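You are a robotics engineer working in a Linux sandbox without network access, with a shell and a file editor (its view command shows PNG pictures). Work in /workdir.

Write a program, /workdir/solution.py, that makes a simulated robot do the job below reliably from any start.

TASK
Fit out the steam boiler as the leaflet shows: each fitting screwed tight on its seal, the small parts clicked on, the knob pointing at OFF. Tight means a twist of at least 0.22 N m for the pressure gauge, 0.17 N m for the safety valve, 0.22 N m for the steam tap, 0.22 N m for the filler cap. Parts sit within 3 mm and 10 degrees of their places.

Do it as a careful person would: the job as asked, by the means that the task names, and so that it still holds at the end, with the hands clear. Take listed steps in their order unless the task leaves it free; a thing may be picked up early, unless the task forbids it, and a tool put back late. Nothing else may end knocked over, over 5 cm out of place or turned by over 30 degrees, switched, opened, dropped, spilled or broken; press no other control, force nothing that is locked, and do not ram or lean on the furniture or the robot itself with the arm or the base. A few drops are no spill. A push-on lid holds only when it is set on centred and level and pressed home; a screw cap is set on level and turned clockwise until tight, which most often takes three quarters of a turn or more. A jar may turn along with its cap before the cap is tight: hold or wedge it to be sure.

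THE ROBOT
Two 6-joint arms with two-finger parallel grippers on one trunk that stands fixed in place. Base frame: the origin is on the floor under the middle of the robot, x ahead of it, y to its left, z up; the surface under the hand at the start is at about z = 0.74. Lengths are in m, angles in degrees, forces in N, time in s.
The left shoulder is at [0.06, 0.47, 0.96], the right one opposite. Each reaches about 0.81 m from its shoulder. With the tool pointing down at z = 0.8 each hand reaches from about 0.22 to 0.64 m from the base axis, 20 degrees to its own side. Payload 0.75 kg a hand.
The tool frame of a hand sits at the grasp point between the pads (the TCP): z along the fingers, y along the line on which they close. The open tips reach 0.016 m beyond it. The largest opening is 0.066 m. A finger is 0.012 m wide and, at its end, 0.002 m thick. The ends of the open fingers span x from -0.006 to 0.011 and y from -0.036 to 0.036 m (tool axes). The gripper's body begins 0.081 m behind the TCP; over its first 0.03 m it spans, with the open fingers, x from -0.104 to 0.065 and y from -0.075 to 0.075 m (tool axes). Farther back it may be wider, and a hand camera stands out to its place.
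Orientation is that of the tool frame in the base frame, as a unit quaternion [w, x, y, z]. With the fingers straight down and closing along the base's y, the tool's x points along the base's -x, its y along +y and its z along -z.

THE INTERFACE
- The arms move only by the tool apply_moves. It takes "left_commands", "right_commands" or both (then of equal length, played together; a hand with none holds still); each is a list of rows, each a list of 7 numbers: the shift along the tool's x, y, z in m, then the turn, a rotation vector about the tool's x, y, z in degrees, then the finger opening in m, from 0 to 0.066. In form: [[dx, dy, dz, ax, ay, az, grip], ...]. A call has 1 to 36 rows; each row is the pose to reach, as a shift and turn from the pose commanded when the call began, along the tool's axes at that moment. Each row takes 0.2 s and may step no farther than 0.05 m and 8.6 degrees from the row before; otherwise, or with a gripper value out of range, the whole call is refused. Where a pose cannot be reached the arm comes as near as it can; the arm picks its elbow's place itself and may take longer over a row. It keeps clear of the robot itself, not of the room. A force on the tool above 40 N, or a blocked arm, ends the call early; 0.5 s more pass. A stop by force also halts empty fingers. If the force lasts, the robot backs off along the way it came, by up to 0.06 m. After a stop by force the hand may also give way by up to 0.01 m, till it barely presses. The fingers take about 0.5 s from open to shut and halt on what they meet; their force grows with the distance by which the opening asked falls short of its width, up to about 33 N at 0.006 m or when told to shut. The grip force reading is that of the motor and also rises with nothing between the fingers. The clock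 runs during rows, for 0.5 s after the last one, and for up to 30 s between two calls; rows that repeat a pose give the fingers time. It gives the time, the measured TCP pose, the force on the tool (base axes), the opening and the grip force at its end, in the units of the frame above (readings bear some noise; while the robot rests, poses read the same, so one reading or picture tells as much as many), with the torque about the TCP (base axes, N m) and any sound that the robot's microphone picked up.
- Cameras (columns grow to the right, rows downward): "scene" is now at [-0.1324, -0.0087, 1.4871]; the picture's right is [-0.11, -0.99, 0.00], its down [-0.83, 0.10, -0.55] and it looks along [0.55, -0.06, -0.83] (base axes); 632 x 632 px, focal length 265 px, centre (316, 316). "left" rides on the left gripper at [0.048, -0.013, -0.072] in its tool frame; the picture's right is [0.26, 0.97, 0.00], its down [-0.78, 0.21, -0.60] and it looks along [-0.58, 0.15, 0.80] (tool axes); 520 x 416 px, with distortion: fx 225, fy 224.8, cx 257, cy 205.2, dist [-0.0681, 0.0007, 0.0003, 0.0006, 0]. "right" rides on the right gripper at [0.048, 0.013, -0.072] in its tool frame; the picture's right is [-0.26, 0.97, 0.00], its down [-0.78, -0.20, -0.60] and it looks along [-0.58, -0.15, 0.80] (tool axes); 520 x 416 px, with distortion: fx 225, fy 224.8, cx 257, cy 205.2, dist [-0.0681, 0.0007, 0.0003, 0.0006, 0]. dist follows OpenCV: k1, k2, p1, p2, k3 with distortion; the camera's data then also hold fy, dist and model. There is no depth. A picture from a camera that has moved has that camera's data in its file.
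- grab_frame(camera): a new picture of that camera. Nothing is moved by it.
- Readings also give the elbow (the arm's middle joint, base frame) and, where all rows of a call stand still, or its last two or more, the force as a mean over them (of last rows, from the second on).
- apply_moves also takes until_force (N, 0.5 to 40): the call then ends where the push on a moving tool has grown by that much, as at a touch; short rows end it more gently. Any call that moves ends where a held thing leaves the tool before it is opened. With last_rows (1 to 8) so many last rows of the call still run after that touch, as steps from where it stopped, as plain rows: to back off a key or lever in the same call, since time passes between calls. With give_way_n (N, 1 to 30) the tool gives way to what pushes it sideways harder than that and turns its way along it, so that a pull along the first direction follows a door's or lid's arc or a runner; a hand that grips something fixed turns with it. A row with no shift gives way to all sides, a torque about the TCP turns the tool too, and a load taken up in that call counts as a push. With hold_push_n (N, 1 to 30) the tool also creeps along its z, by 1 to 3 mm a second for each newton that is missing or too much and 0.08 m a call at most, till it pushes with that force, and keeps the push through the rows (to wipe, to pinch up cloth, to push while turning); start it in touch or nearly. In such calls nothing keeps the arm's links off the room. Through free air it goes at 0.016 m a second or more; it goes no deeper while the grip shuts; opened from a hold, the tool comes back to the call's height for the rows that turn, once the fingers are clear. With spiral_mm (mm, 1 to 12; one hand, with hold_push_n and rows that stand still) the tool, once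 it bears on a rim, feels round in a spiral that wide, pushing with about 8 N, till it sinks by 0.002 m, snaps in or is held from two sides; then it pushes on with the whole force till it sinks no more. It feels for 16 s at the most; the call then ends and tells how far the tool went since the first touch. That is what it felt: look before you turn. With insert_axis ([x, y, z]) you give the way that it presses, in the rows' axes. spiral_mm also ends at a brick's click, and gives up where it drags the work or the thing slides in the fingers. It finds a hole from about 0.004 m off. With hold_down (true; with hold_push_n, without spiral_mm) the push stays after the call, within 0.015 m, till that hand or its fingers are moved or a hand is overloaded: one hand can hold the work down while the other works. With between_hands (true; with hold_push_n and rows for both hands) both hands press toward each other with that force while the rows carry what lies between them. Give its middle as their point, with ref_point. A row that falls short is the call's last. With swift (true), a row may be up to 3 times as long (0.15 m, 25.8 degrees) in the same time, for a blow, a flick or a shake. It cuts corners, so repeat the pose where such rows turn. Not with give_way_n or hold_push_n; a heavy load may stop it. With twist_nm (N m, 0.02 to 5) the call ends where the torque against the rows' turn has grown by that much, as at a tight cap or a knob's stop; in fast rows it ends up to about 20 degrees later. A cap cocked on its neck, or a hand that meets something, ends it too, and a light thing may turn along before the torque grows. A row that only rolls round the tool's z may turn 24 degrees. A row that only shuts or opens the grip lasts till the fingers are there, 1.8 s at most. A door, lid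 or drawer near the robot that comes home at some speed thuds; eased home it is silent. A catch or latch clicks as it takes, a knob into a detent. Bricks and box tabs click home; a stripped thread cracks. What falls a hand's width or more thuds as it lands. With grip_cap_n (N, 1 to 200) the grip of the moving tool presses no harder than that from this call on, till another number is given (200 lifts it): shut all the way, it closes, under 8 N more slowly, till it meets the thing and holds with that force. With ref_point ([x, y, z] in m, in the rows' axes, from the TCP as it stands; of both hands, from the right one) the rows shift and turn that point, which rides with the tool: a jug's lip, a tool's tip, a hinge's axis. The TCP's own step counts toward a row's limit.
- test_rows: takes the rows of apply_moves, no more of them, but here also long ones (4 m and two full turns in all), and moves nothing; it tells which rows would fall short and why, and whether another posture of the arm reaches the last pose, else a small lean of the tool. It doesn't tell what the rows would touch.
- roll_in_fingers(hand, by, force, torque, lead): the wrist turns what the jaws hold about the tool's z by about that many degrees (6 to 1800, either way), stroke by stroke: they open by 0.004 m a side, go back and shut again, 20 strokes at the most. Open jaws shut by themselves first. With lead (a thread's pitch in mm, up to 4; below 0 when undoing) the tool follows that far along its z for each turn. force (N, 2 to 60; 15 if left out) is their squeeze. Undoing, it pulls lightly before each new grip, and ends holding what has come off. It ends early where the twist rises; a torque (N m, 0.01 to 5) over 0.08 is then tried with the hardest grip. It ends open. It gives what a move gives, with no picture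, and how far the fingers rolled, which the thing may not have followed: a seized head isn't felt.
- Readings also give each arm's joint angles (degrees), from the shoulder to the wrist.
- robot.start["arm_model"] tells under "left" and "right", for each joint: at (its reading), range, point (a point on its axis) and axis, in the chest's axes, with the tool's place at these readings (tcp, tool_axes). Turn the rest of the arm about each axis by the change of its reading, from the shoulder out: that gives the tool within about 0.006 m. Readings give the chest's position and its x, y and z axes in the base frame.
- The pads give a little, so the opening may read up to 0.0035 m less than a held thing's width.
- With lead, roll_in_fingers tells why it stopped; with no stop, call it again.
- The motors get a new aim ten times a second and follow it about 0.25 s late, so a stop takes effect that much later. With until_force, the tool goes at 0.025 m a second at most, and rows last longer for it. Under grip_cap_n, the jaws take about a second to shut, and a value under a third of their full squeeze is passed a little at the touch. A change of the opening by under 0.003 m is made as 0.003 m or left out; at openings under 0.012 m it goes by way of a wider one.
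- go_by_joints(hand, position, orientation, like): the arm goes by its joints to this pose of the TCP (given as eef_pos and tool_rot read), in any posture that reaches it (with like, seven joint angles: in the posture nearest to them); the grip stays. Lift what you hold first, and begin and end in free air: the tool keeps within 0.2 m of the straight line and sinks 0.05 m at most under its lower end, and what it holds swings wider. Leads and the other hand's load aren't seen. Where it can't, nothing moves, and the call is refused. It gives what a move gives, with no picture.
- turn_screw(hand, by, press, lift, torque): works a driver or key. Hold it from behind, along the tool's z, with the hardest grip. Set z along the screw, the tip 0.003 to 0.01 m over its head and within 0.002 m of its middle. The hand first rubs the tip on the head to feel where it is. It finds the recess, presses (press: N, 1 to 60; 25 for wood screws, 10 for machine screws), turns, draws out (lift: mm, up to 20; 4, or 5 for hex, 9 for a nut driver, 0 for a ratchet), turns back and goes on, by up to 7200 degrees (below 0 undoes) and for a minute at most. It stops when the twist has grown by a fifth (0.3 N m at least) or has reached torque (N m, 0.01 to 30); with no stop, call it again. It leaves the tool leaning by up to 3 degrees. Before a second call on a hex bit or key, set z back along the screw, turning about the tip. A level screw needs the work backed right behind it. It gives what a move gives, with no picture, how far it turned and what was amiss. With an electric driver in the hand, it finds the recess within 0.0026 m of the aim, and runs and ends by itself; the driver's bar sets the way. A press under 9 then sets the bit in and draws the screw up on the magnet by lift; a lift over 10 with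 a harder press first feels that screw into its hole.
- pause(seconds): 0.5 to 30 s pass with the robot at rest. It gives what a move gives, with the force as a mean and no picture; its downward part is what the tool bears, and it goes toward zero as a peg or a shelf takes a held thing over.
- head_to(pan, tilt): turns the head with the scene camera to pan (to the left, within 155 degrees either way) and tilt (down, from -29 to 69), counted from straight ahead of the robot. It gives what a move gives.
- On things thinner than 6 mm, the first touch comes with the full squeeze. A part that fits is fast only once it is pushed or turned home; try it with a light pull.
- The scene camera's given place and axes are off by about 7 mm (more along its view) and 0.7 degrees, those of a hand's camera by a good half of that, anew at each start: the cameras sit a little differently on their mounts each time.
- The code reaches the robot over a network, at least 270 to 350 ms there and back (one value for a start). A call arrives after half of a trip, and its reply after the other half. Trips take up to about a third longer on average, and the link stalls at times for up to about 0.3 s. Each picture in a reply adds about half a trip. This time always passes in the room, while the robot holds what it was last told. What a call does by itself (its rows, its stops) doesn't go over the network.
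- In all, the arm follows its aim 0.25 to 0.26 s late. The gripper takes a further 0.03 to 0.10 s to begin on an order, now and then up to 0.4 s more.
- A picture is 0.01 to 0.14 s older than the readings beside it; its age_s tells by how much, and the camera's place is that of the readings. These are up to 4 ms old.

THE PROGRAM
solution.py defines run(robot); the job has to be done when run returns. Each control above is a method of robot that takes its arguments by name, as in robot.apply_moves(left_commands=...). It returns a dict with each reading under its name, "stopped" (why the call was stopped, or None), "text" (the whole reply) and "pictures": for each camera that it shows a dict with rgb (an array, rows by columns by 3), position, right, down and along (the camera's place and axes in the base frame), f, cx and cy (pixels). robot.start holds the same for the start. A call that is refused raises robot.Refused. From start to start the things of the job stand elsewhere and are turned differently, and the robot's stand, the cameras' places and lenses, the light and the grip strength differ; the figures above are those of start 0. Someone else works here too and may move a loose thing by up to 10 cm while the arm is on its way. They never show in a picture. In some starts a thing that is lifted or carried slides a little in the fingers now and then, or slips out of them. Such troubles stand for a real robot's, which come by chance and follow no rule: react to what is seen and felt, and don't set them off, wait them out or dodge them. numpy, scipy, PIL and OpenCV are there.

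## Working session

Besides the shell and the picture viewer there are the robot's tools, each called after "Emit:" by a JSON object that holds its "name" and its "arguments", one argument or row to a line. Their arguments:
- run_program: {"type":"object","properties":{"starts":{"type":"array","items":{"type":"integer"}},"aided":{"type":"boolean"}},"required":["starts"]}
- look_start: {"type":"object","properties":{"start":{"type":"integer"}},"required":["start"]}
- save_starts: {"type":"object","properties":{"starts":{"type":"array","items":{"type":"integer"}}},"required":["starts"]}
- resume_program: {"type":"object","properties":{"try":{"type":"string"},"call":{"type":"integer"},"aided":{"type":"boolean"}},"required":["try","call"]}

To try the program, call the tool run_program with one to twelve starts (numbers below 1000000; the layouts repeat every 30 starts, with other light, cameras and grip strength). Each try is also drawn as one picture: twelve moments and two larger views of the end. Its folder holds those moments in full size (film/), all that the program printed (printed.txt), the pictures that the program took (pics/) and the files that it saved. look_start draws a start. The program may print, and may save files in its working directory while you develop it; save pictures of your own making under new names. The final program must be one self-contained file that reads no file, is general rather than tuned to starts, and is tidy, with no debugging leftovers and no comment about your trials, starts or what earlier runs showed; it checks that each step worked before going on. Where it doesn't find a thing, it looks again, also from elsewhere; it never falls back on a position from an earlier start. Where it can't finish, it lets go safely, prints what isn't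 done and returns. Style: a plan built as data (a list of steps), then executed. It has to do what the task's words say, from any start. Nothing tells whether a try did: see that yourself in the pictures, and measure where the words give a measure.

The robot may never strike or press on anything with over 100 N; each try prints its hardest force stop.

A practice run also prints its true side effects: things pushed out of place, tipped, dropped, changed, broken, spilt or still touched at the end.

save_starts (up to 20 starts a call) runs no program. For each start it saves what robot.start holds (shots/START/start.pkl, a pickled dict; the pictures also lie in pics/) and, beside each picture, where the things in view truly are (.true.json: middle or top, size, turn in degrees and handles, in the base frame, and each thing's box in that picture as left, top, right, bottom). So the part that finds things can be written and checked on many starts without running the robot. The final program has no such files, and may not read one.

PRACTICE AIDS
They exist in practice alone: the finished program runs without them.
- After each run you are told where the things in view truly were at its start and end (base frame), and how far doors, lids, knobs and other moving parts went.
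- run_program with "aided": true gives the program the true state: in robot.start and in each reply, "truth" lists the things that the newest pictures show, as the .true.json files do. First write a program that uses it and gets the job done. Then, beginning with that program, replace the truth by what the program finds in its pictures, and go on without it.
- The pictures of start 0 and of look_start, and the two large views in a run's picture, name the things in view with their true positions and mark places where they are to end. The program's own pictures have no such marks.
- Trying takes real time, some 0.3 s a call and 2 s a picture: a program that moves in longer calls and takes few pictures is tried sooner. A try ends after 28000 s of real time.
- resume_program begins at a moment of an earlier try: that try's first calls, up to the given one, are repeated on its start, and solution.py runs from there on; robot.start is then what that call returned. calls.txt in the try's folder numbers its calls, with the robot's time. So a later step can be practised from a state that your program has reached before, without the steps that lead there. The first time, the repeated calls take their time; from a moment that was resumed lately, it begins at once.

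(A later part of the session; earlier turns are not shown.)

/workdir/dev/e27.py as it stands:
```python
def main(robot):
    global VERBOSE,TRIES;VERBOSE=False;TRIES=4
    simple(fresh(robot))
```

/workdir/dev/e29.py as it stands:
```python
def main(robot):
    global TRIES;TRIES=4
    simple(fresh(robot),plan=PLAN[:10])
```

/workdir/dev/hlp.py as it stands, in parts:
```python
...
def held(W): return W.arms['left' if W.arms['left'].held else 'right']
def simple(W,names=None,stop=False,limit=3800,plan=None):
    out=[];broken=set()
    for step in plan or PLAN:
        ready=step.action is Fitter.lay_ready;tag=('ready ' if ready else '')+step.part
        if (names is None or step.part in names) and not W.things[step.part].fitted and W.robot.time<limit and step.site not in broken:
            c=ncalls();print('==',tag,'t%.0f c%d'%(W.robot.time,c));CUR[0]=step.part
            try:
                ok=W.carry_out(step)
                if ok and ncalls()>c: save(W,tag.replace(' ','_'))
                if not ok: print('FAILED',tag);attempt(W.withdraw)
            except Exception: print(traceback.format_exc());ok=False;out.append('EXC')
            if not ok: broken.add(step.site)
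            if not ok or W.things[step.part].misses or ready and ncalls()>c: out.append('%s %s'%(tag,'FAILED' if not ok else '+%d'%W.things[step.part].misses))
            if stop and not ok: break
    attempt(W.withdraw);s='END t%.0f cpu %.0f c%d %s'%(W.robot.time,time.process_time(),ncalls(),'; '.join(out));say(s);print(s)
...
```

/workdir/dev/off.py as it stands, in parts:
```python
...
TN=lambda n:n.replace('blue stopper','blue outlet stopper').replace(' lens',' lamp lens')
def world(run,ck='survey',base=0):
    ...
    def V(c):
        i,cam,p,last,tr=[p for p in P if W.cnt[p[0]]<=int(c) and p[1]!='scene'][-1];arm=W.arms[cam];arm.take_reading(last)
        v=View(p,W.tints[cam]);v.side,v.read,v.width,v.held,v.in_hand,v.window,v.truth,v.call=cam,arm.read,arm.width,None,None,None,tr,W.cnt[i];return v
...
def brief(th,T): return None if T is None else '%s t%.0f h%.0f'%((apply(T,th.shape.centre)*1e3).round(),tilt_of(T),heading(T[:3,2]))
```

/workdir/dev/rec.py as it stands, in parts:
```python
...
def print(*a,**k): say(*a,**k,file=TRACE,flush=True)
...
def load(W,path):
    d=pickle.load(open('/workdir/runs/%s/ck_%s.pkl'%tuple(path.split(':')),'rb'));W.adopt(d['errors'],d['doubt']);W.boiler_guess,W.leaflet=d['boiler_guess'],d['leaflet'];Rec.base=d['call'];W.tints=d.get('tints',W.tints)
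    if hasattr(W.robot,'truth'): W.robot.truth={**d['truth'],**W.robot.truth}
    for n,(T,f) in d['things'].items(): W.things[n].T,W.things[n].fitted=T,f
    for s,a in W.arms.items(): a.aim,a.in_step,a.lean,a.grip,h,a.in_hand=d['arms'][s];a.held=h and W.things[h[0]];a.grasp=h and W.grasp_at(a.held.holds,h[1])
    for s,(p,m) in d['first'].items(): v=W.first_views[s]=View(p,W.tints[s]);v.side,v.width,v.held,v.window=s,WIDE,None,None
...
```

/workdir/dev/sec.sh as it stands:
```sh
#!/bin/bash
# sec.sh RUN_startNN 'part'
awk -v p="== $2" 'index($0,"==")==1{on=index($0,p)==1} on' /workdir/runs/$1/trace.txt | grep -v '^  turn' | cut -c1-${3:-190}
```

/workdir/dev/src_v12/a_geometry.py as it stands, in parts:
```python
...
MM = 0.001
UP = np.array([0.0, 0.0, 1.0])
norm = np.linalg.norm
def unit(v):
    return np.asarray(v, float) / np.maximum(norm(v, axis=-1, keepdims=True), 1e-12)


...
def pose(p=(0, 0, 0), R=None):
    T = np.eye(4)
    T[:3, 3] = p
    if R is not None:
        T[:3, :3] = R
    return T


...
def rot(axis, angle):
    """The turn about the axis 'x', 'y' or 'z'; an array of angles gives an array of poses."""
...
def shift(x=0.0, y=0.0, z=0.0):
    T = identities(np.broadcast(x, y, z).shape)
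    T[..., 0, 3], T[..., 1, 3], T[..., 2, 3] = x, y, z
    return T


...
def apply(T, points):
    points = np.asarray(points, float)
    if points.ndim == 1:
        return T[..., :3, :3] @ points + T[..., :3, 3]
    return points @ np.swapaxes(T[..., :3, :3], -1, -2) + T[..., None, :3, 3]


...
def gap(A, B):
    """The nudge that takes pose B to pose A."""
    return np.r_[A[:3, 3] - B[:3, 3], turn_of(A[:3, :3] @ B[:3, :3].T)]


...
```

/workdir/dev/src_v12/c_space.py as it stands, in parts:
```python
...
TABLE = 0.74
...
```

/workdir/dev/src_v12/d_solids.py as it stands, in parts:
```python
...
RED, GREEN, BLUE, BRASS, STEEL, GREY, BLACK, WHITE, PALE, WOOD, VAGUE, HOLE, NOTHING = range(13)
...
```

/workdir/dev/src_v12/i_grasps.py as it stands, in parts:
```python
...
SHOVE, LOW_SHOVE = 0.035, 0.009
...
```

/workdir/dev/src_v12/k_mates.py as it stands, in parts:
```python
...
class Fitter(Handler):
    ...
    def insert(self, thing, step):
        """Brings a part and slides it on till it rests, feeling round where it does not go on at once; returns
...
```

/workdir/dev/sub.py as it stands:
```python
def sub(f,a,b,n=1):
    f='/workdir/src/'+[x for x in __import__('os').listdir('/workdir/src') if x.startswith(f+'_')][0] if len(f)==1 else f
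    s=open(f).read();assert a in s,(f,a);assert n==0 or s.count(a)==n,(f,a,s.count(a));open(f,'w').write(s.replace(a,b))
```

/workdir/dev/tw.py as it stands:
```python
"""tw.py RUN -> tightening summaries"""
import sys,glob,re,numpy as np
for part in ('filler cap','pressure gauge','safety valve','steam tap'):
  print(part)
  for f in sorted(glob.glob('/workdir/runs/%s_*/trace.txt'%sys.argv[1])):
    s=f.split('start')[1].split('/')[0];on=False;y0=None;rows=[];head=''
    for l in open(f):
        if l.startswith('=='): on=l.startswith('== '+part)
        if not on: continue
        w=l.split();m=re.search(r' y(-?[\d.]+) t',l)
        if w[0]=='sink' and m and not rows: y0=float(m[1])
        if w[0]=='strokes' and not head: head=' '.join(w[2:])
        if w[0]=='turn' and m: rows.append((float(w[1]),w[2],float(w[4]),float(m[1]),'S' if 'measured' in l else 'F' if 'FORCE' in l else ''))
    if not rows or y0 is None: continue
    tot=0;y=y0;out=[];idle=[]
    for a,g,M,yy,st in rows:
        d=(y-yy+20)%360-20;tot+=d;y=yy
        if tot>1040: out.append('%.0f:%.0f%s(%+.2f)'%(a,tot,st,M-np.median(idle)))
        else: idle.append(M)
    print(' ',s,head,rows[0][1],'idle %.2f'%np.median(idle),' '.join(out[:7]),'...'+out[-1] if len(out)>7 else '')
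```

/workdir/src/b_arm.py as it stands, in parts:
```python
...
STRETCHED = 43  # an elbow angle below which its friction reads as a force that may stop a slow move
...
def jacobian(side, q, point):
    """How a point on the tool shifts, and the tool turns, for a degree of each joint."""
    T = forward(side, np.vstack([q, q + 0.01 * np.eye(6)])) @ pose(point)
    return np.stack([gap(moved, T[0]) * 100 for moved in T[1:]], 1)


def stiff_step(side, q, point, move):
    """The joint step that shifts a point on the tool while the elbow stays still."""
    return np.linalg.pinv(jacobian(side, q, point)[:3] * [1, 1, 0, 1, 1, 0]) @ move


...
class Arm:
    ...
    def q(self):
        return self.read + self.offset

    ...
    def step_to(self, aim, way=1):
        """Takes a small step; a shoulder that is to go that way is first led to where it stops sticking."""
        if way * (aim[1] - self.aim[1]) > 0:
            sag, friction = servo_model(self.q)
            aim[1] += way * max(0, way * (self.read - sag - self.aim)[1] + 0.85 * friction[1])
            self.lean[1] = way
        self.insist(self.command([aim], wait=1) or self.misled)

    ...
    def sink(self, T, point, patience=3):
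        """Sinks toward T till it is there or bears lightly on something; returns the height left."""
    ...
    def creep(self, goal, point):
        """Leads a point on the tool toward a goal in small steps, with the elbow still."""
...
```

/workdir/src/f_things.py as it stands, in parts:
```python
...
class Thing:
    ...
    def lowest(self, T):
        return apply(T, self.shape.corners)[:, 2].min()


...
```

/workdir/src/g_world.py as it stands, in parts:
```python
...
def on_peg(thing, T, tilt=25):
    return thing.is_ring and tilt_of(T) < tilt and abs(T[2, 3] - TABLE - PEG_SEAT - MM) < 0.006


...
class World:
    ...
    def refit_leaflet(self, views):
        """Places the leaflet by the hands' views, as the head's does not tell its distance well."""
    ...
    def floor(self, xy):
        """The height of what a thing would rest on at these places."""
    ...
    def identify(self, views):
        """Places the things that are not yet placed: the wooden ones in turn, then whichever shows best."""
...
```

```bash
cd /workdir/dev; cat > /tmp/e.py <<'E'
import sys;sys.path.insert(0,'/workdir/dev')
from sub import sub
sub('b',"""            if not self.misled and not ('force' in self.stop and path[-1, 2] < STRETCHED < self.q[2]):
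                break
            self.lean = np.zeros(6)
""","""            if not self.misled and not ('force' in self.stop and self.q[2] < 70 and path[-1, 2] < STRETCHED):
                break
            self.lean, pace = np.zeros(6), min(pace, 0.5)
""")
sub('b',"""                                     np.abs(np.diff(aims, axis=0)).max(1) / 10]) / pace
""","""                                     np.abs(np.diff(aims, axis=0)).max(1) / 10]) / pace
        lengths = np.maximum(lengths, -np.diff(aims[:, 2]) / np.interp(aims[1:, 2], (50, 85), (3, 10)))  # stretch slowly
""")
sub('b',"""        \"\"\"Leads a point on the tool toward a goal in small steps, with the elbow still.\"\"\"
        for _ in range(int(norm(goal - apply(self.tool, point)) / (5 * MM)) + 3):
            error = goal - apply(self.tool, point)
            if norm(error) > 2.5 * MM:
                move = error / max(1, norm(error) / (6 * MM))
                move[2] = np.clip(0.7 * error[2], -8 * MM, 8 * MM) * (abs(error[2]) > 1.5 * MM)
                step = stiff_step(self.side, self.q, point, move)
                self.step_to(self.aim + step, np.sign(step[1]) * (abs(step[1]) > 0.08))
""","""        \"\"\"Leads a point on the tool toward a goal in small steps, minding its height most and its track least.
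        The elbow stays still, and the shoulder, which moves in jerks, is spared.\"\"\"
        error = goal - apply(self.tool, point)
        way = unit(error)
        care = 0.4 * np.eye(3) + 0.6 * np.outer(way, way) + np.outer(UP, UP)
        for _ in range(int(norm(error) / (4 * MM)) + 3):
            if error @ way > 2 * MM:
                rates = np.vstack([care @ jacobian(self.side, self.q, point)[:3], np.diag([1, 8, 999, 1, 1, 999]) * MM])
                move = 0.6 * error + way * (min(error @ way, 6 * MM) - 0.6 * error @ way)
                step = np.linalg.pinv(rates)[:, :3] @ care @ move
                self.step_to(self.aim + step, np.sign(step[1]) * (abs(step[1]) > 0.25))
                error = goal - apply(self.tool, point)
""")
sub('j',"""        for length, height in ((SHOVE, 0), (SHOVE - 0.008, 0), (SHOVE - 0.008, 1)):
""","""        for length, height in ((SHOVE, 0), (SHOVE - 0.014, 0.1), (SHOVE - 0.014, 1)):
""")
sub('j',"""        arm.sink(pose(start - apply(arm.tool, end)) @ arm.tool, end)
""","""        arm.creep(start + 2 * MM * UP, end)
""")
sub('i',"""        foot[2] = thing.lowest(T)
""","""        foot[2] = min(thing.lowest(T), self.floor(foot[:2]))
""")
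E
python3 /tmp/e.py; cd ..; ./mk.sh e29.py; cat mk.sh; sed -n '/def shove(self/,/def pry/p' src/j_hands.py
```

```text
#!/bin/bash
# usage: mk.sh experiment.py  -> builds solution.py from src + recorder + experiment
cd /workdir && cat src/[a-y]_*.py dev/rec.py dev/hlp.py dev/$1 > solution.py && python3 -c "import ast;ast.parse(open('solution.py').read())"
    def shove(self, thing, shove):
        arm, planned, end = shove.pusher.arm, thing.centre, shove.pusher.end
        q, start = arm.joints_for(shove.tool), apply(shove.tool, end)
        lift = UP * max(HOVER, thing.surface(thing.T)[:, 2].max() + 0.02 - start[2])
        arm.grip = 0
        self.go(arm, q + stiff_step(arm.side, q, end, lift))
        arm.relax()
        view = self.look(arm)
        if arm.held is not None:
            self.check_hand(arm, view)
            end = pusher(arm, arm.held, arm.in_hand).end
        with suppress(Trouble):  # the pusher may hide the thing
            self.confirm(thing, [view])
        start += (thing.centre - planned) * [1, 1, 0]
        arm.creep(start + lift - 0.01 * UP, end)
        arm.creep(start + 2 * MM * UP, end)
        for length, height in ((SHOVE, 0), (SHOVE - 0.014, 0.1), (SHOVE - 0.014, 1)):
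            arm.creep(start + shove.way * length + lift * height, end)
        thing.T = pose(shove.way * (SHOVE - 0.01)) @ thing.T
        self.find(thing, views=[self.look(arm)])

    def pry(self, ring):
```

```bash
cd /workdir/dev; cat > /tmp/e.py <<'E'
import sys;sys.path.insert(0,'/workdir/dev')
from sub import sub
sub('j',"""        arm.creep(start + 2 * MM * UP, end)
""","""        arm.sink(pose(start + MM * UP - apply(arm.tool, end)) @ arm.tool, end)
""")
sub('i',"""        foot[2] = min(thing.lowest(T), self.floor(foot[:2]))
""","""        foot[2] = thing.lowest(T)
""")
sub('g',"""        return thing.colour != WOOD and not on_peg(thing, T, 8) \\
            and np.ptp(self.floors(apply(T, thing.middle)[:2], thing.shape.radius)) > 0.003
""","""        \"\"\"Whether there is a step in the ground that the thing may lie across, or a wall that a ring may lean on.\"\"\"
        centre = apply(T, thing.shape.centre)
        floors = self.floors(centre[:2], thing.shape.radius)
        steps = (floors > floors.min() + 3 * MM) & (thing.is_ring | (floors < centre[2] + 2 * MM))
        return thing.colour != WOOD and not on_peg(thing, T, 8) and steps.any()
""")
E
python3 /tmp/e.py; cd ..; ./mk.sh e29.py; cd dev; cat > /tmp/t.py <<'E'
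import sys;sys.path.insert(0,'/workdir/dev')
from off import *
for s in (60,72,67):
    run='089_start%d'%s;W,V=world(run);d=pickle.load(open('/workdir/runs/%s/ck_survey.pkl'%run,'rb'))
    t=d['truth']['leaflet'];off=np.median([apply(th.T,th.shape.centre)-d['truth'][TN(n)]['centre'] for n,th in W.things.items() if th.T is not None and TN(n) in d['truth']],0)
    TL=shift(*(off+t['centre'])[:2],TABLE)@rot('z',t['yaw']+90)@shift(-.0965)
    views=[V(int(W.cnt[p[0]])) for p in W.P if 0<W.cnt[p[0]]<=d['call'] and p[1]!='scene']
    for th in W.things.values(): th.T=None
    W.refit_leaflet(views);print(run,gap(W.leaflet,TL)*[1e3,1e3,1e3,1,1,1])
    W.identify(views)
    for n,th in W.things.items():
        t=d['truth'].get(TN(n))
        if th.T is None or t and norm(apply(th.T,th.shape.centre)-off-t['centre'])>.006: print('  ',n,brief(th,th.T),t and t['centre'])
E
python3 /tmp/t.py
```

```text
089_start60 [ 1.71 -1.24  0.    0.    0.   -0.51]
089_start72 [1.16 6.68 0.   0.   0.   0.72]
   fitting board [ 504. -398.  750.] t2 h94 [0.5, -0.405, 0.75]
   green seal [528. 287. 764.] t0 h-161 [0.536, 0.283, 0.764]
   pressure gauge [ 524. -553.  763.] t0 h-130 [0.517, -0.556, 0.762]
   safety valve [ 298. -463.  753.] t88 h-75 [0.292, -0.462, 0.753]
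   heat knob [ 636. -437.  750.] t0 h155 [0.631, -0.444, 0.75]
089_start67 [1.92 0.05 0.   0.   0.   0.03]
```

```bash
cd /workdir; sed -i 's/limit=3800/limit=5500/' dev/hlp.py; ./mk.sh e27.py
```

```text
(no output)
```

Emit:
{"name": "run_program", "arguments": {
  "starts": [94,108,118,102,95,103,91,100],
  "aided": true
}}

```text
start 94: the program ran to its end; ended at 3711 s after 2059 calls; force stops 14, the hardest at 40 N; side effects: none; picture: runs/090_start94/film.png
truly, at the start (base frame, m): blue seal middle [0.508, 0.372, 0.764], turned -58.0 degrees; red seal middle [0.545, 0.313, 0.764], turned -58.0 degrees; green seal middle [0.571, 0.412, 0.764], turned -58.0 degrees; black seal middle [0.609, 0.353, 0.764], turned -58.0 degrees; strainer middle [0.352, 0.345, 0.759], turned 160.0 degrees; safety valve middle [0.307, -0.347, 0.753], turned 113.0 degrees; steam tap middle [0.301, -0.278, 0.751], turned -166.0 degrees; filler cap middle [0.648, -0.114, 0.763], turned 159.0 degrees; red handwheel middle [0.414, -0.27, 0.748], turned 94.0 degrees; green lamp lens middle [0.324, 0.14, 0.748], turned -125.0 degrees; heat knob middle [0.337, -0.037, 0.75], turned -26.0 degrees; blue outlet stopper middle [0.516, -0.121, 0.75], turned -1.0 degrees; stopper stand middle [0.355, -0.155, 0.75], turned -90.0 degrees; fitting board middle [0.55, -0.255, 0.75], turned -90.0 degrees; seal board middle [0.56, 0.364, 0.754], turned -58.0 degrees
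truly, at the end (base frame, m): red seal middle [0.545, 0.056, 0.847], turned -72.0 degrees; green seal middle [0.545, -0.046, 0.847], turned -161.0 degrees; black seal middle [0.454, 0.155, 0.847], turned -24.0 degrees; pressure gauge middle [0.683, 0.143, 0.765], turned 176.0 degrees; safety valve middle [0.545, 0.055, 0.882], turned 119.0 degrees; steam tap middle [0.546, -0.039, 0.877], turned 84.0 degrees; filler cap middle [0.453, 0.155, 0.872], turned 164.0 degrees; red handwheel middle [0.545, -0.045, 0.904], turned -44.0 degrees; red lamp lens middle [0.479, 0.085, 0.849], turned 164.0 degrees; green lamp lens middle [0.433, 0.085, 0.849], turned -124.0 degrees; heat knob middle [0.45, 0.02, 0.85], turned -89.0 degrees; blue outlet stopper middle [0.453, -0.05, 0.862], turned 20.0 degrees; stopper stand middle [0.355, -0.155, 0.75], turned -90.0 degrees; seal board middle [0.589, 0.364, 0.754], turned -70.0 degrees; fitting board middle [0.55, -0.255, 0.75], turned -90.0 degrees
END t3711 cpu 215 c2059 ready pressure gauge +2; ready red lens +0; ready blue stopper +0; blue seal FAILED

start 108: the program ran to its end; ended at 3346 s after 1676 calls; force stops 6, the hardest at 40 N; side effects: none; picture: runs/090_start108/film.png
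truly, at the start (base frame, m): blue seal middle [0.505, 0.262, 0.764], turned -88.0 degrees; red seal middle [0.508, 0.192, 0.764], turned -88.0 degrees; green seal middle [0.58, 0.265, 0.764], turned -88.0 degrees; black seal middle [0.583, 0.195, 0.764], turned -88.0 degrees; strainer middle [0.569, 0.416, 0.759], turned 15.0 degrees; pressure gauge middle [0.646, -0.15, 0.762], turned 100.0 degrees; safety valve middle [0.677, -0.371, 0.753], turned 173.0 degrees; steam tap middle [0.38, -0.545, 0.751], turned -77.0 degrees; filler cap middle [0.618, -0.483, 0.768], turned -130.0 degrees; red handwheel middle [0.35, -0.213, 0.748], turned -151.0 degrees; red lamp lens middle [0.349, 0.289, 0.748], turned -160.0 degrees; green lamp lens middle [0.591, 0.09, 0.748], turned 150.0 degrees; heat knob middle [0.34, -0.402, 0.75], turned 17.0 degrees; blue outlet stopper middle [0.552, -0.564, 0.75], turned 7.0 degrees; stopper stand middle [0.355, -0.305, 0.75], turned -90.0 degrees; seal board middle [0.547, 0.229, 0.754], turned -88.0 degrees
truly, at the end (base frame, m): red seal middle [0.544, -0.095, 0.847], turned -86.0 degrees; green seal middle [0.545, -0.195, 0.847], turned -6.0 degrees; black seal middle [0.453, 0.006, 0.847], turned -120.0 degrees; pressure gauge middle [0.545, 0.005, 0.871], turned -5.0 degrees; safety valve middle [0.545, -0.095, 0.882], turned -178.0 degrees; steam tap middle [0.549, -0.19, 0.877], turned 49.0 degrees; filler cap middle [0.453, 0.005, 0.872], turned -35.0 degrees; red handwheel middle [0.545, -0.195, 0.904], turned -104.0 degrees; red lamp lens middle [0.479, -0.065, 0.849], turned -31.0 degrees; green lamp lens middle [0.433, -0.065, 0.849], turned -177.0 degrees; heat knob middle [0.45, -0.13, 0.85], turned -90.0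 degrees; blue outlet stopper middle [0.453, -0.2, 0.862], turned 108.0 degrees; stopper stand middle [0.355, -0.305, 0.75], turned -90.0 degrees; fitting board middle [0.532, -0.389, 0.75], turned -81.0 degrees; seal board middle [0.548, 0.233, 0.754], turned -85.0 degrees
END t3346 cpu 132 c1676 ready pressure gauge +1; red seal +2; strainer +2; steam tap +1

start 118: the program ran to its end; ended at 3473 s after 1780 calls; force stops 10, the hardest at 40 N; side effects: none; picture: runs/090_start118/film.png
truly, at the start (base frame, m): blue seal middle [0.503, 0.323, 0.764], turned -82.0 degrees; red seal middle [0.513, 0.253, 0.764], turned -82.0 degrees; green seal middle [0.577, 0.333, 0.764], turned -82.0 degrees; black seal middle [0.587, 0.263, 0.764], turned -82.0 degrees; strainer middle [0.36, 0.225, 0.759], turned 65.0 degrees; pressure gauge middle [0.633, -0.106, 0.762], turned 57.0 degrees; safety valve middle [0.558, -0.308, 0.763], turned -74.0 degrees; steam tap middle [0.573, -0.203, 0.751], turned 112.0 degrees; filler cap middle [0.492, -0.235, 0.768], turned 66.0 degrees; red handwheel middle [0.336, 0.032, 0.748], turned -63.0 degrees; red lamp lens middle [0.346, 0.445, 0.748], turned 145.0 degrees; green lamp lens middle [0.418, 0.285, 0.748], turned 163.0 degrees; heat knob middle [0.428, -0.371, 0.75], turned 26.0 degrees; blue outlet stopper middle [0.443, -0.445, 0.75], turned -85.0 degrees; stopper stand middle [0.355, -0.205, 0.75], turned -90.0 degrees; seal board middle [0.547, 0.293, 0.754], turned -82.0 degrees
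truly, at the end (base frame, m): blue seal middle [0.545, 0.105, 0.847], turned 102.0 degrees; green seal middle [0.546, -0.095, 0.847], turned 127.0 degrees; pressure gauge middle [0.545, 0.105, 0.871], turned -50.0 degrees; safety valve middle [0.545, 0.005, 0.882], turned -97.0 degrees; steam tap middle [0.548, -0.09, 0.877], turned 58.0 degrees; filler cap middle [0.453, 0.105, 0.872], turned 1.0 degrees; red handwheel middle [0.545, -0.095, 0.904], turned -45.0 degrees; red lamp lens middle [0.479, 0.035, 0.849], turned -19.0 degrees; green lamp lens middle [0.433, 0.035, 0.849], turned 4.0 degrees; heat knob middle [0.45, -0.03, 0.85], turned -89.0 degrees; blue outlet stopper middle [0.453, -0.1, 0.862], turned 142.0 degrees; stopper stand middle [0.355, -0.205, 0.75], turned -90.0 degrees; seal board middle [0.555, 0.298, 0.754], turned -80.0 degrees; fitting board middle [0.581, -0.322, 0.75], turned -91.0 degrees
END t3473 cpu 183 c1780 ready pressure gauge +1; black seal +1

start 102: the program ran to its end; ended at 2558 s after 1420 calls; force stops 21, the hardest at 40 N; side effects: none; picture: runs/090_start102/film.png
truly, at the start (base frame, m): blue seal middle [0.474, 0.241, 0.764], turned -56.0 degrees; red seal middle [0.513, 0.183, 0.764], turned -56.0 degrees; green seal middle [0.536, 0.283, 0.764], turned -56.0 degrees; black seal middle [0.575, 0.225, 0.764], turned -56.0 degrees; pressure gauge middle [0.517, -0.556, 0.762], turned 164.0 degrees; safety valve middle [0.292, -0.462, 0.753], turned 103.0 degrees; filler cap middle [0.543, -0.359, 0.773], turned 73.0 degrees; red handwheel middle [0.595, -0.281, 0.748], turned 69.0 degrees; red lamp lens middle [0.298, -0.049, 0.748], turned 77.0 degrees; green lamp lens middle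 [0.361, 0.182, 0.748], turned 171.0 degrees; heat knob middle [0.631, -0.444, 0.75], turned 156.0 degrees; blue outlet stopper middle [0.277, -0.167, 0.75], turned -116.0 degrees; stopper stand middle [0.305, -0.305, 0.75], turned -90.0 degrees; seal board middle [0.527, 0.234, 0.754], turned -56.0 degrees
truly, at the end (base frame, m): blue seal middle [0.496, 0.005, 0.847], turned 140.0 degrees; green seal middle [0.495, -0.194, 0.847], turned 145.0 degrees; black seal middle [0.403, 0.004, 0.847], turned -66.0 degrees; strainer middle [0.637, 0.089, 0.759], turned -167.0 degrees; pressure gauge middle [0.495, 0.005, 0.871], turned 118.0 degrees; safety valve middle [0.495, -0.095, 0.882], turned -119.0 degrees; steam tap middle [0.5, -0.191, 0.877], turned 35.0 degrees; filler cap middle [0.543, -0.359, 0.773], turned 73.0 degrees; red handwheel middle [0.495, -0.195, 0.904], turned 59.0 degrees; red lamp lens middle [0.429, -0.065, 0.849], turned 137.0 degrees; green lamp lens middle [0.383, -0.065, 0.849], turned -137.0 degrees; heat knob middle [0.4, -0.13, 0.85], turned -89.0 degrees; blue outlet stopper middle [0.403, -0.2, 0.862], turned 130.0 degrees; stopper stand middle [0.305, -0.305, 0.75], turned -90.0 degrees; fitting board middle [0.5, -0.405, 0.75], turned -90.0 degrees; seal board middle [0.518, 0.195, 0.754], turned -65.0 degrees
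END t2558 cpu 154 c1420 ready strainer +1; strainer FAILED; blue stopper +1

start 95: the program ran to its end; ended at 4221 s after 2198 calls; force stops 5, the hardest at 40 N; side effects: none; picture: runs/090_start95/film.png
truly, at the start (base frame, m): blue seal middle [0.488, 0.409, 0.764], turned -101.0 degrees; red seal middle [0.475, 0.34, 0.764], turned -101.0 degrees; green seal middle [0.562, 0.394, 0.764], turned -101.0 degrees; black seal middle [0.548, 0.326, 0.764], turned -101.0 degrees; strainer middle [0.343, 0.398, 0.759], turned -115.0 degrees; pressure gauge middle [0.604, -0.074, 0.762], turned -105.0 degrees; safety valve middle [0.354, -0.378, 0.753], turned -91.0 degrees; steam tap middle [0.525, -0.176, 0.751], turned 84.0 degrees; filler cap middle [0.359, -0.439, 0.763], turned -54.0 degrees; red handwheel middle [0.307, -0.246, 0.748], turned 153.0 degrees; red lamp lens middle [0.296, 0.169, 0.748], turned 131.0 degrees; heat knob middle [0.724, -0.22, 0.75], turned 177.0 degrees; blue outlet stopper middle [0.383, -0.137, 0.75], turned 97.0 degrees; stopper stand middle [0.305, -0.155, 0.75], turned -90.0 degrees; fitting board middle [0.439, -0.294, 0.75], turned -81.0 degrees; seal board middle [0.521, 0.367, 0.754], turned -101.0 degrees
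truly, at the end (base frame, m): red seal middle [0.495, 0.056, 0.847], turned 30.0 degrees; green seal middle [0.495, -0.044, 0.847], turned 45.0 degrees; black seal middle [0.402, 0.156, 0.847], turned 0.0 degrees; pressure gauge middle [0.495, 0.155, 0.871], turned 114.0 degrees; safety valve middle [0.495, 0.055, 0.882], turned 57.0 degrees; steam tap middle [0.498, -0.04, 0.877], turned 59.0 degrees; filler cap middle [0.403, 0.155, 0.872], turned 72.0 degrees; red handwheel middle [0.495, -0.045, 0.904], turned 29.0 degrees; red lamp lens middle [0.429, 0.085, 0.849], turned -2.0 degrees; green lamp lens middle [0.383, 0.085, 0.849], turned 50.0 degrees; heat knob middle [0.4, 0.02, 0.85], turned -90.0 degrees; blue outlet stopper middle [0.403, -0.05, 0.862], turned 128.0 degrees; fitting board middle [0.439, -0.294, 0.75], turned -81.0 degrees; seal board middle [0.536, 0.373, 0.754], turned -103.0 degrees; stopper stand middle [0.305, -0.155, 0.75], turned -90.0 degrees
END t4220 cpu 163 c2198 ready pressure gauge +0; ready green lens +0; red seal +1; blue seal +1; safety valve FAILED

start 103: the program ran to its end; ended at 2624 s after 1386 calls; force stops 0; side effects: none; picture: runs/090_start103/film.png
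truly, at the start (base frame, m): red seal middle [0.46, 0.234, 0.764], turned -96.0 degrees; green seal middle [0.541, 0.296, 0.764], turned -96.0 degrees; black seal middle [0.534, 0.227, 0.764], turned -96.0 degrees; strainer middle [0.274, 0.373, 0.759], turned 41.0 degrees; pressure gauge middle [0.711, -0.369, 0.762], turned -5.0 degrees; safety valve middle [0.575, -0.265, 0.758], turned 86.0 degrees; steam tap middle [0.482, -0.289, 0.761], turned 127.0 degrees; filler cap middle [0.566, -0.499, 0.763], turned 171.0 degrees; red handwheel middle [0.352, -0.327, 0.748], turned 49.0 degrees; red lamp lens middle [0.374, 0.172, 0.748], turned 49.0 degrees; green lamp lens middle [0.596, 0.124, 0.748], turned 55.0 degrees; heat knob middle [0.338, -0.476, 0.75], turned 135.0 degrees; blue outlet stopper middle [0.586, -0.189, 0.75], turned -80.0 degrees; stopper stand middle [0.305, -0.255, 0.75], turned -90.0 degrees; fitting board middle [0.5, -0.355, 0.75], turned -90.0 degrees; seal board middle [0.503, 0.265, 0.754], turned -96.0 degrees
truly, at the end (base frame, m): blue seal middle [0.494, 0.054, 0.847], turned 91.0 degrees; green seal middle [0.496, -0.145, 0.847], turned 153.0 degrees; pressure gauge middle [0.495, 0.055, 0.871], turned 6.0 degrees; safety valve middle [0.495, -0.045, 0.882], turned -179.0 degrees; steam tap middle [0.496, -0.151, 0.877], turned -84.0 degrees; filler cap middle [0.403, 0.055, 0.872], turned -24.0 degrees; red handwheel middle [0.495, -0.145, 0.904], turned 149.0 degrees; red lamp lens middle [0.429, -0.015, 0.849], turned 80.0 degrees; green lamp lens middle [0.383, -0.015, 0.849], turned 103.0 degrees; heat knob middle [0.4, -0.08, 0.85], turned -90.0 degrees; blue outlet stopper middle [0.403, -0.15, 0.862], turned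 117.0 degrees; stopper stand middle [0.305, -0.255, 0.75], turned -90.0 degrees; fitting board middle [0.5, -0.355, 0.75], turned -90.0 degrees; seal board middle [0.496, 0.258, 0.754], turned -94.0 degrees
END t2623 cpu 102 c1386 steam tap +1

start 91: the program ran to its end; ended at 3147 s after 1705 calls; force stops 1, the hardest at 40 N; side effects: none; picture: runs/090_start91/film.png
truly, at the start (base frame, m): black seal middle [0.584, 0.377, 0.764], turned -89.0 degrees; strainer middle [0.413, 0.493, 0.759], turned 37.0 degrees; pressure gauge middle [0.33, -0.059, 0.762], turned 100.0 degrees; safety valve middle [0.552, -0.322, 0.762], turned -156.0 degrees; filler cap middle [0.459, -0.173, 0.763], turned 165.0 degrees; red handwheel middle [0.369, 0.024, 0.748], turned -173.0 degrees; red lamp lens middle [0.399, 0.274, 0.748], turned -76.0 degrees; green lamp lens middle [0.341, 0.134, 0.748], turned -123.0 degrees; heat knob middle [0.592, -0.402, 0.75], turned -164.0 degrees; blue outlet stopper middle [0.36, -0.346, 0.75], turned -136.0 degrees; stopper stand middle [0.355, -0.155, 0.75], turned -90.0 degrees; fitting board middle [0.631, -0.262, 0.75], turned -91.0 degrees; seal board middle [0.548, 0.412, 0.754], turned -89.0 degrees
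truly, at the end (base frame, m): blue seal middle [0.545, 0.155, 0.847], turned 35.0 degrees; red seal middle [0.545, 0.055, 0.847], turned -168.0 degrees; green seal middle [0.546, -0.045, 0.847], turned 11.0 degrees; black seal middle [0.453, 0.155, 0.847], turned -78.0 degrees; pressure gauge middle [0.545, 0.155, 0.871], turned 119.0 degrees; safety valve middle [0.545, 0.055, 0.882], turned -127.0 degrees; steam tap middle [0.547, -0.039, 0.877], turned 73.0 degrees; filler cap middle [0.453, 0.155, 0.872], turned 152.0 degrees; red handwheel middle [0.545, -0.045, 0.904], turned -120.0 degrees; red lamp lens middle [0.479, 0.085, 0.849], turned -26.0 degrees; green lamp lens middle [0.433, 0.085, 0.849], turned -171.0 degrees; heat knob middle [0.45, 0.02, 0.85], turned -91.0 degrees; blue outlet stopper middle [0.453, -0.05, 0.862], turned 179.0 degrees; stopper stand middle [0.355, -0.155, 0.75], turned -90.0 degrees; seal board middle [0.565, 0.434, 0.754], turned -85.0 degrees
END t3147 cpu 127 c1705 ready steam tap +0; red seal +1; safety valve +1

start 100: the program ran to its end; ended at 3620 s after 2035 calls; force stops 10, the hardest at 67 N; side effects: none; picture: runs/090_start100/film.png
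truly, at the start (base frame, m): red seal middle [0.502, 0.353, 0.764], turned -61.0 degrees; black seal middle [0.567, 0.389, 0.764], turned -61.0 degrees; strainer middle [0.369, 0.337, 0.759], turned -24.0 degrees; pressure gauge middle [0.592, 0.012, 0.762], turned -103.0 degrees; safety valve middle [0.572, -0.233, 0.752], turned 31.0 degrees; steam tap middle [0.469, -0.134, 0.751], turned -77.0 degrees; filler cap middle [0.573, -0.137, 0.763], turned 34.0 degrees; red handwheel middle [0.374, -0.155, 0.748], turned 66.0 degrees; green lamp lens middle [0.27, 0.321, 0.748], turned -57.0 degrees; heat knob middle [0.311, -0.331, 0.75], turned -123.0 degrees; blue outlet stopper middle [0.301, -0.256, 0.75], turned -141.0 degrees; stopper stand middle [0.305, -0.155, 0.75], turned -90.0 degrees; fitting board middle [0.476, -0.292, 0.75], turned -78.0 degrees
truly, at the end (base frame, m): red seal middle [0.495, 0.056, 0.847], turned 124.0 degrees; green seal middle [0.495, -0.044, 0.847], turned -123.0 degrees; black seal middle [0.402, 0.156, 0.847], turned -90.0 degrees; pressure gauge middle [0.396, 0.549, 0.765], turned -177.0 degrees; safety valve middle [0.495, 0.055, 0.882], turned 92.0 degrees; steam tap middle [0.498, -0.04, 0.877], turned 60.0 degrees; filler cap middle [0.403, 0.155, 0.872], turned 36.0 degrees; red handwheel middle [0.495, -0.045, 0.904], turned 1.0 degrees; red lamp lens middle [0.429, 0.085, 0.849], turned 1.0 degrees; green lamp lens middle [0.383, 0.085, 0.849], turned 38.0 degrees; heat knob middle [0.4, 0.02, 0.85], turned -90.0 degrees; blue outlet stopper middle [0.403, -0.05, 0.862], turned 140.0 degrees; seal board middle [0.514, 0.421, 0.754], turned -55.0 degrees; fitting board middle [0.476, -0.292, 0.75], turned -78.0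 degrees; stopper stand middle [0.305, -0.155, 0.75], turned -90.0 degrees
END t3620 cpu 259 c2035 ready pressure gauge FAILED; green seal +3
```

```bash
cd /workdir/dev; for s in 94 108 118 102 95 103 91 100; do echo "#$s"; grep -E ', try |^FAILED|Traceback' ../runs/090_start$s/trace.txt | cut -c1-110; done; python3 tw.py 090 | cut -c1-200
```

```text
#94
pressure gauge, try 1: the pressure gauge is not where it was
pressure gauge, try 2: no free way for the left arm
blue seal, try 1: the blue seal is not where it was
blue seal, try 2: the blue seal is not on its stud
blue seal, try 3: the left arm was stopped: stopped in row 2 (left hand): the held thing left the tool; the co
blue seal, try 4: something is in the way of the left hand
FAILED blue seal
#108
pressure gauge, try 1: the right arm was stopped: stopped in row 11 (right hand): the force on the tool passed
red seal, try 1: the red seal has stayed where it was
red seal, try 2: the red seal is not seen in the hand
strainer, try 1: the fingers missed the strainer
strainer, try 2: the fingers missed the strainer
steam tap, try 1: the right arm was stopped: stopped in row 12 (right hand): the held thing left the tool; the
#118
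pressure gauge, try 1: no hand can get at the pressure gauge
black seal, try 1: the black seal is not seen on its site
#102
strainer, try 1: the fingers missed the strainer
strainer, try 1: the left arm was stopped: stopped in row 5 (left hand): the force on the tool passed its limi
strainer, try 2: something is in the way of the left hand
strainer, try 3: the strainer is not where it was
strainer, try 4: the strainer is not where it was
FAILED strainer
blue stopper, try 1: something is in the way of the right hand
#95
red seal, try 1: the red seal is not where it was
blue seal, try 1: the blue seal is not where it was
safety valve, try 1: the left arm was stopped: stopped in row 11 (left hand): the held thing left the tool; th
safety valve, try 2: the safety valve does not come tight
safety valve, try 3: the safety valve does not come tight
safety valve, try 4: the safety valve does not come tight
FAILED safety valve
#103
steam tap, try 1: the right arm was stopped: out of reach
#91
red seal, try 1: the red seal is not where it was
safety valve, try 1: something is in the way of the right hand
#100
pressure gauge, try 1: the left arm was stopped: stopped in row 5 (left hand): the held thing left the tool; t
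pressure gauge, try 2: the pressure gauge is not where it was
pressure gauge, try 3: the pressure gauge is nowhere to be seen
FAILED ready pressure gauge
green seal, try 1: the left arm was stopped: stopped in row 5 (left hand): the force on the tool passed its li
green seal, try 2: the left arm was stopped: stopped in row 11 (left hand): the force on the tool passed its l
green seal, try 3: the left arm was stopped: stopped in row 5 (left hand): the force on the tool passed its li
filler cap
  100 left 300 lean 0 run_down g20 idle 0.05 179:1079(-0.36) 60:1080(+0.71) 
  103 left 300 lean 0 run_down g19 idle 0.12 175:1078(-0.49) 60:1079(+0.67) 
  108 left 105 lean 38 run_down g20 idle 0.32 105:1053(+0.02) 105:1079(+0.35) 60:1079(+0.19) 
  118 left 300 lean 0 run_down g20 idle 0.13 179:1080(-0.51) 60:1080(+0.35) 
  91 left 285 lean 0 run_down g20 idle 0.11 237:1077(-0.46) 0:1078(-0.21) 
  94 left 285 lean 0 run_down g19 idle 0.12 227:1079(-0.40) 60:1080(+0.40) 
  95 left 300 lean 0 run_down g20 idle -0.02 181:1078(-0.43) 2:1078(-0.06) 
pressure gauge
  102 left 90 lean 38 run_down g19 idle 0.28 90:1077(+0.41) 60:1081(+0.42) 
  103 left 105 lean 30 run_down g18 idle 0.24 105:1054(+0.09) 28:1077(-0.69) 60:1082(+0.38) 
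  108 left 90 lean 45 run_down g19 idle 0.45 90:1081(+0.58) 60:1083(+0.42) 
  118 left 105 lean 30 run_down g20 idle 0.28 105:1047(+0.00) 30:1075(-0.55) 60:1081(+0.42) 
  91 left 120 lean 30 run_down g18 idle 0.31 120:1075(+0.23) 60:1083(+0.02) 120:1083(+0.52) 8:1084(-0.68) 120:1085(+0.54) 2:1085(-1.10) 2:1084(-1.10) ...60:1086(+0.27)
  95 left 285 lean 0 run_down g20 idle 0.06 225:1074(-0.39) 60:1082(+0.30) 
safety valve
  100 left 120 lean 38 run_down g27 idle 0.33 120:1074(+0.25) 60:1078(+0.33) 
  102 right 135 lean 30 run_down g33 idle 0.27 135:1071(+0.20) 60:1079(+0.37) 
  103 right 120 lean 38 run_down g31 idle 0.36 120:1071(+0.24) 60:1082(+0.05) 
  108 right 105 lean 38 run_down g29 idle 0.39 105:1074(+0.17) 105:1075(+0.21) 60:1079(+0.14) 
  118 left 75 lean 45 run_down g31 idle 0.40 75:1051(-0.05) 22:1071(-0.68) 54:1079(-0.56) 
  91 left 75 lean 38 run_down g32 idle 0.33 75:1047(-0.03) 75:1074(+0.38) 60:1081(-0.01) 90:1082(+0.31) 90:1083(+0.35) 90:1083(+0.35) 90:1084(+0.34) ...60:1086(+0.19)
  94 left 75 lean 38 run_down g33 idle 0.29 75:1051(+0.03) 75:1075(+0.12) 60:1084(+0.07) 
  95 left 120 lean 38 run_down g29 idle 0.36 120:1072(+0.31) 60:1077(-0.36) 105:1078(+0.19) 105:1079(+0.22) 105:1081(+0.19) 105:1082(+0.19) 60:1084(-0.36) ...60:1100(-0.20)
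steam tap
  100 right 90 lean 30 run_down g26 idle 0.28 90:1074(+0.24) 60:1081(+0.68) 
  102 right 300 lean 0 run_down g33 idle 0.18 300:1074(+0.17) 0:1076(-0.22) 
  103 right 300 lean 0 run_down g30 idle 0.14 300:1075(+0.26) 15:1074(-0.37) 
  108 right 120 lean 23 run_down g29 idle 0.23 120:1072(+0.19) 39:1079(-0.29) 
  118 right 105 lean 38 run_down g31 idle 0.31 105:1044(+0.02) 105:1073(+0.15) 60:1082(+0.33) 
  91 right 75 lean 38 run_down g32 idle 0.32 75:1045(+0.01) 75:1074(+0.13) 60:1083(+0.13) 
  94 right 75 lean 38 run_down g33 idle 0.35 75:1061(+0.08) 60:1070(+0.09) 
  95 right 90 lean 30 run_down g29 idle 0.27 90:1072(+0.24) 60:1081(+0.31) 
```

```bash
cd /workdir/dev; cat tw.py; ./sec.sh 090_start95 'safety valve' | grep -v sight | cut -c1-110 | tail -62; ./sec.sh 090_start103 'safety valve' | tail -8| cut -c1-110;  ./sec.sh 090_start94 'steam tap' | tail -8| cut -c1-110
```

```text
"""tw.py RUN -> tightening summaries"""
import sys,glob,re,numpy as np
for part in ('filler cap','pressure gauge','safety valve','steam tap'):
  print(part)
  for f in sorted(glob.glob('/workdir/runs/%s_*/trace.txt'%sys.argv[1])):
    s=f.split('start')[1].split('/')[0];on=False;y0=None;rows=[];head=''
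    for l in open(f):
        if l.startswith('=='): on=l.startswith('== '+part)
        if not on: continue
        w=l.split();m=re.search(r' y(-?[\d.]+) t',l)
        if w[0]=='sink' and m and not rows: y0=float(m[1])
        if w[0]=='strokes' and not head: head=' '.join(w[2:])
        if w[0]=='turn' and m: rows.append((float(w[1]),w[2],float(w[4]),float(m[1]),'S' if 'measured' in l else 'F' if 'FORCE' in l else ''))
    if not rows or y0 is None: continue
    tot=0;y=y0;out=[];idle=[]
    for a,g,M,yy,st in rows:
        d=(y-yy+20)%360-20;tot+=d;y=yy
        if tot>1040: out.append('%.0f:%.0f%s(%+.2f)'%(a,tot,st,M-np.median(idle)))
        else: idle.append(M)
    print(' ',s,head,rows[0][1],'idle %.2f'%np.median(idle),' '.join(out[:7]),'...'+out[-1] if len(out)>7 else '')
== safety valve t1610 c922
 take safety valve c922 left hold 0 lean 26 [0.336, 0.293, 0.753] y93.0 t89
safety valve, try 1: the left arm was stopped: stopped in row 11 (left hand): the held thing left the tool; th
 take safety valve c945 left hold 0 lean 8 [0.334, 0.278, 0.753] y14.0 t90
  held c961 w23.9 g29 [0.8] [ -0.3   0.   -1.  -10.4   0.5  -1.9] [0.331, 0.278, 0.791] y9.0 t90
  set c972 [353. 347. 752.] t90 [0.364, 0.349, 0.752] y149.0 t90
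 take safety valve c972 left hold 0 lean 53 [0.364, 0.349, 0.752] y149.0 t90
  held c985 w23.9 g28 [0.65] [ 0.9  0.1  0.9  1.6  2.9 -2.5] [0.36, 0.349, 0.791] y143.0 t90
  sink c1004 n5 [-0.1 -0.1  0.4  0.4  1. ] w23.9 F6 [0.496, 0.055, 0.888] y76.0 t1 
  strokes c1006 left 120 lean 38 run_down
  seat c1059 [-0.5  0.2  8.2] tilt 0.1 head 82 [0.495, 0.055, 0.882] y84.0 t0
  strokes c1059 left 60 lean 23 pull_tight
  idle 0.08
  strokes c1078 left 105 lean 30 run_down
  seat c1110 [-0.3  0.1  8.2] tilt 0.2 head 76 [0.495, 0.055, 0.882] y74.0 t0
  strokes c1110 left 60 lean 23 pull_tight
  idle 0.04
  strokes c1130 left 120 lean 30 run_down
  seat c1154 [-0.4  0.1  8.3] tilt 0.2 head 72 [0.495, 0.055, 0.882] y69.0 t0
  strokes c1154 left 60 lean 23 pull_tight
  idle -0.01
safety valve, try 2: the safety valve does not come tight
  strokes c1180 left 105 lean 30 run_down
  seat c1226 [-0.3  0.2  9.5] tilt 0.4 head 67 [0.495, 0.055, 0.882] y66.0 t0
  strokes c1226 left 60 lean 23 pull_tight
  idle 0.08
  strokes c1245 left 105 lean 30 run_down
  seat c1276 [-0.2  0.1  8.1] tilt 0.2 head 64 [0.495, 0.055, 0.882] y63.0 t0
  strokes c1276 left 60 lean 23 pull_tight
  idle -0.00
  strokes c1295 left 105 lean 30 run_down
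  seat c1342 [-0.2  0.1  9.2] tilt 0.4 head 62 [0.495, 0.055, 0.882] y61.0 t0
  strokes c1342 left 60 lean 23 pull_tight
  idle 0.06
safety valve, try 3: the safety valve does not come tight
  strokes c1364 left 120 lean 30 run_down
  seat c1408 [-0.4  0.1  8. ] tilt 0.2 head 61 [0.495, 0.055, 0.882] y60.0 t0
  strokes c1408 left 60 lean 23 pull_tight
  idle 0.03
  strokes c1428 left 120 lean 30 run_down
  seat c1475 [-0.2  0.1  9. ] tilt 0.2 head 60 [0.495, 0.055, 0.882] y59.0 t0
  strokes c1475 left 60 lean 23 pull_tight
  idle 0.10
  strokes c1495 left 120 lean 30 run_down
  seat c1522 [-0.5  0.3  8.5] tilt 0.1 head 58 [0.495, 0.055, 0.882] y57.0 t0
  strokes c1522 left 60 lean 23 pull_tight
  idle 0.01
safety valve, try 4: the safety valve does not come tight
FAILED safety valve
  held c722 w23.8 g30 [0.61] [ 0.8  0.1  0.2 -1.3  1.2  0.3] [0.419, -0.529, 0.789] y-166.0 t90
   sight c735 [-1.2 -1.9 11.1 -0.5  0. ] [0.74] [0.494, -0.047, 0.897] y-179.0 t0
  sink c743 n5 [-0.2 -1.3 -0.4 -0.9  0.3] w23.8 F22 [0.495, -0.045, 0.886] y-177.0 t0 
  strokes c745 right 120 lean 38 run_down
  seat c794 [-0.   0.2  7.2] tilt 0.4 head 130 [0.495, -0.045, 0.882] y-169.0 t0
  strokes c794 right 60 lean 23 pull_tight
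  idle 0.10
ck safety_valve 813
  held c1633 w23.6 g33 [0.55] [ 0.7 -0.   0.   4.8  4.6 -3.9] [0.298, -0.282, 0.789] y-165.0 t96
   sight c1644 [-0.7 -0.5 12.9 -0.3  0.4] [0.67] [0.545, -0.041, 0.898] y73.0 t3
  sink c1651 n5 [-0.  -0.2  4.7 -0.8  0.2] w23.6 F15 [0.545, -0.041, 0.892] y74.0 t3 
  strokes c1653 right 75 lean 38 run_down
  seat c1727 [-0.2  0.2  7.9] tilt 0.1 head 93 [0.545, -0.039, 0.877] y93.0 t0
  strokes c1727 right 60 lean 38 pull_tight
  idle 0.18
ck steam_tap 1751
```

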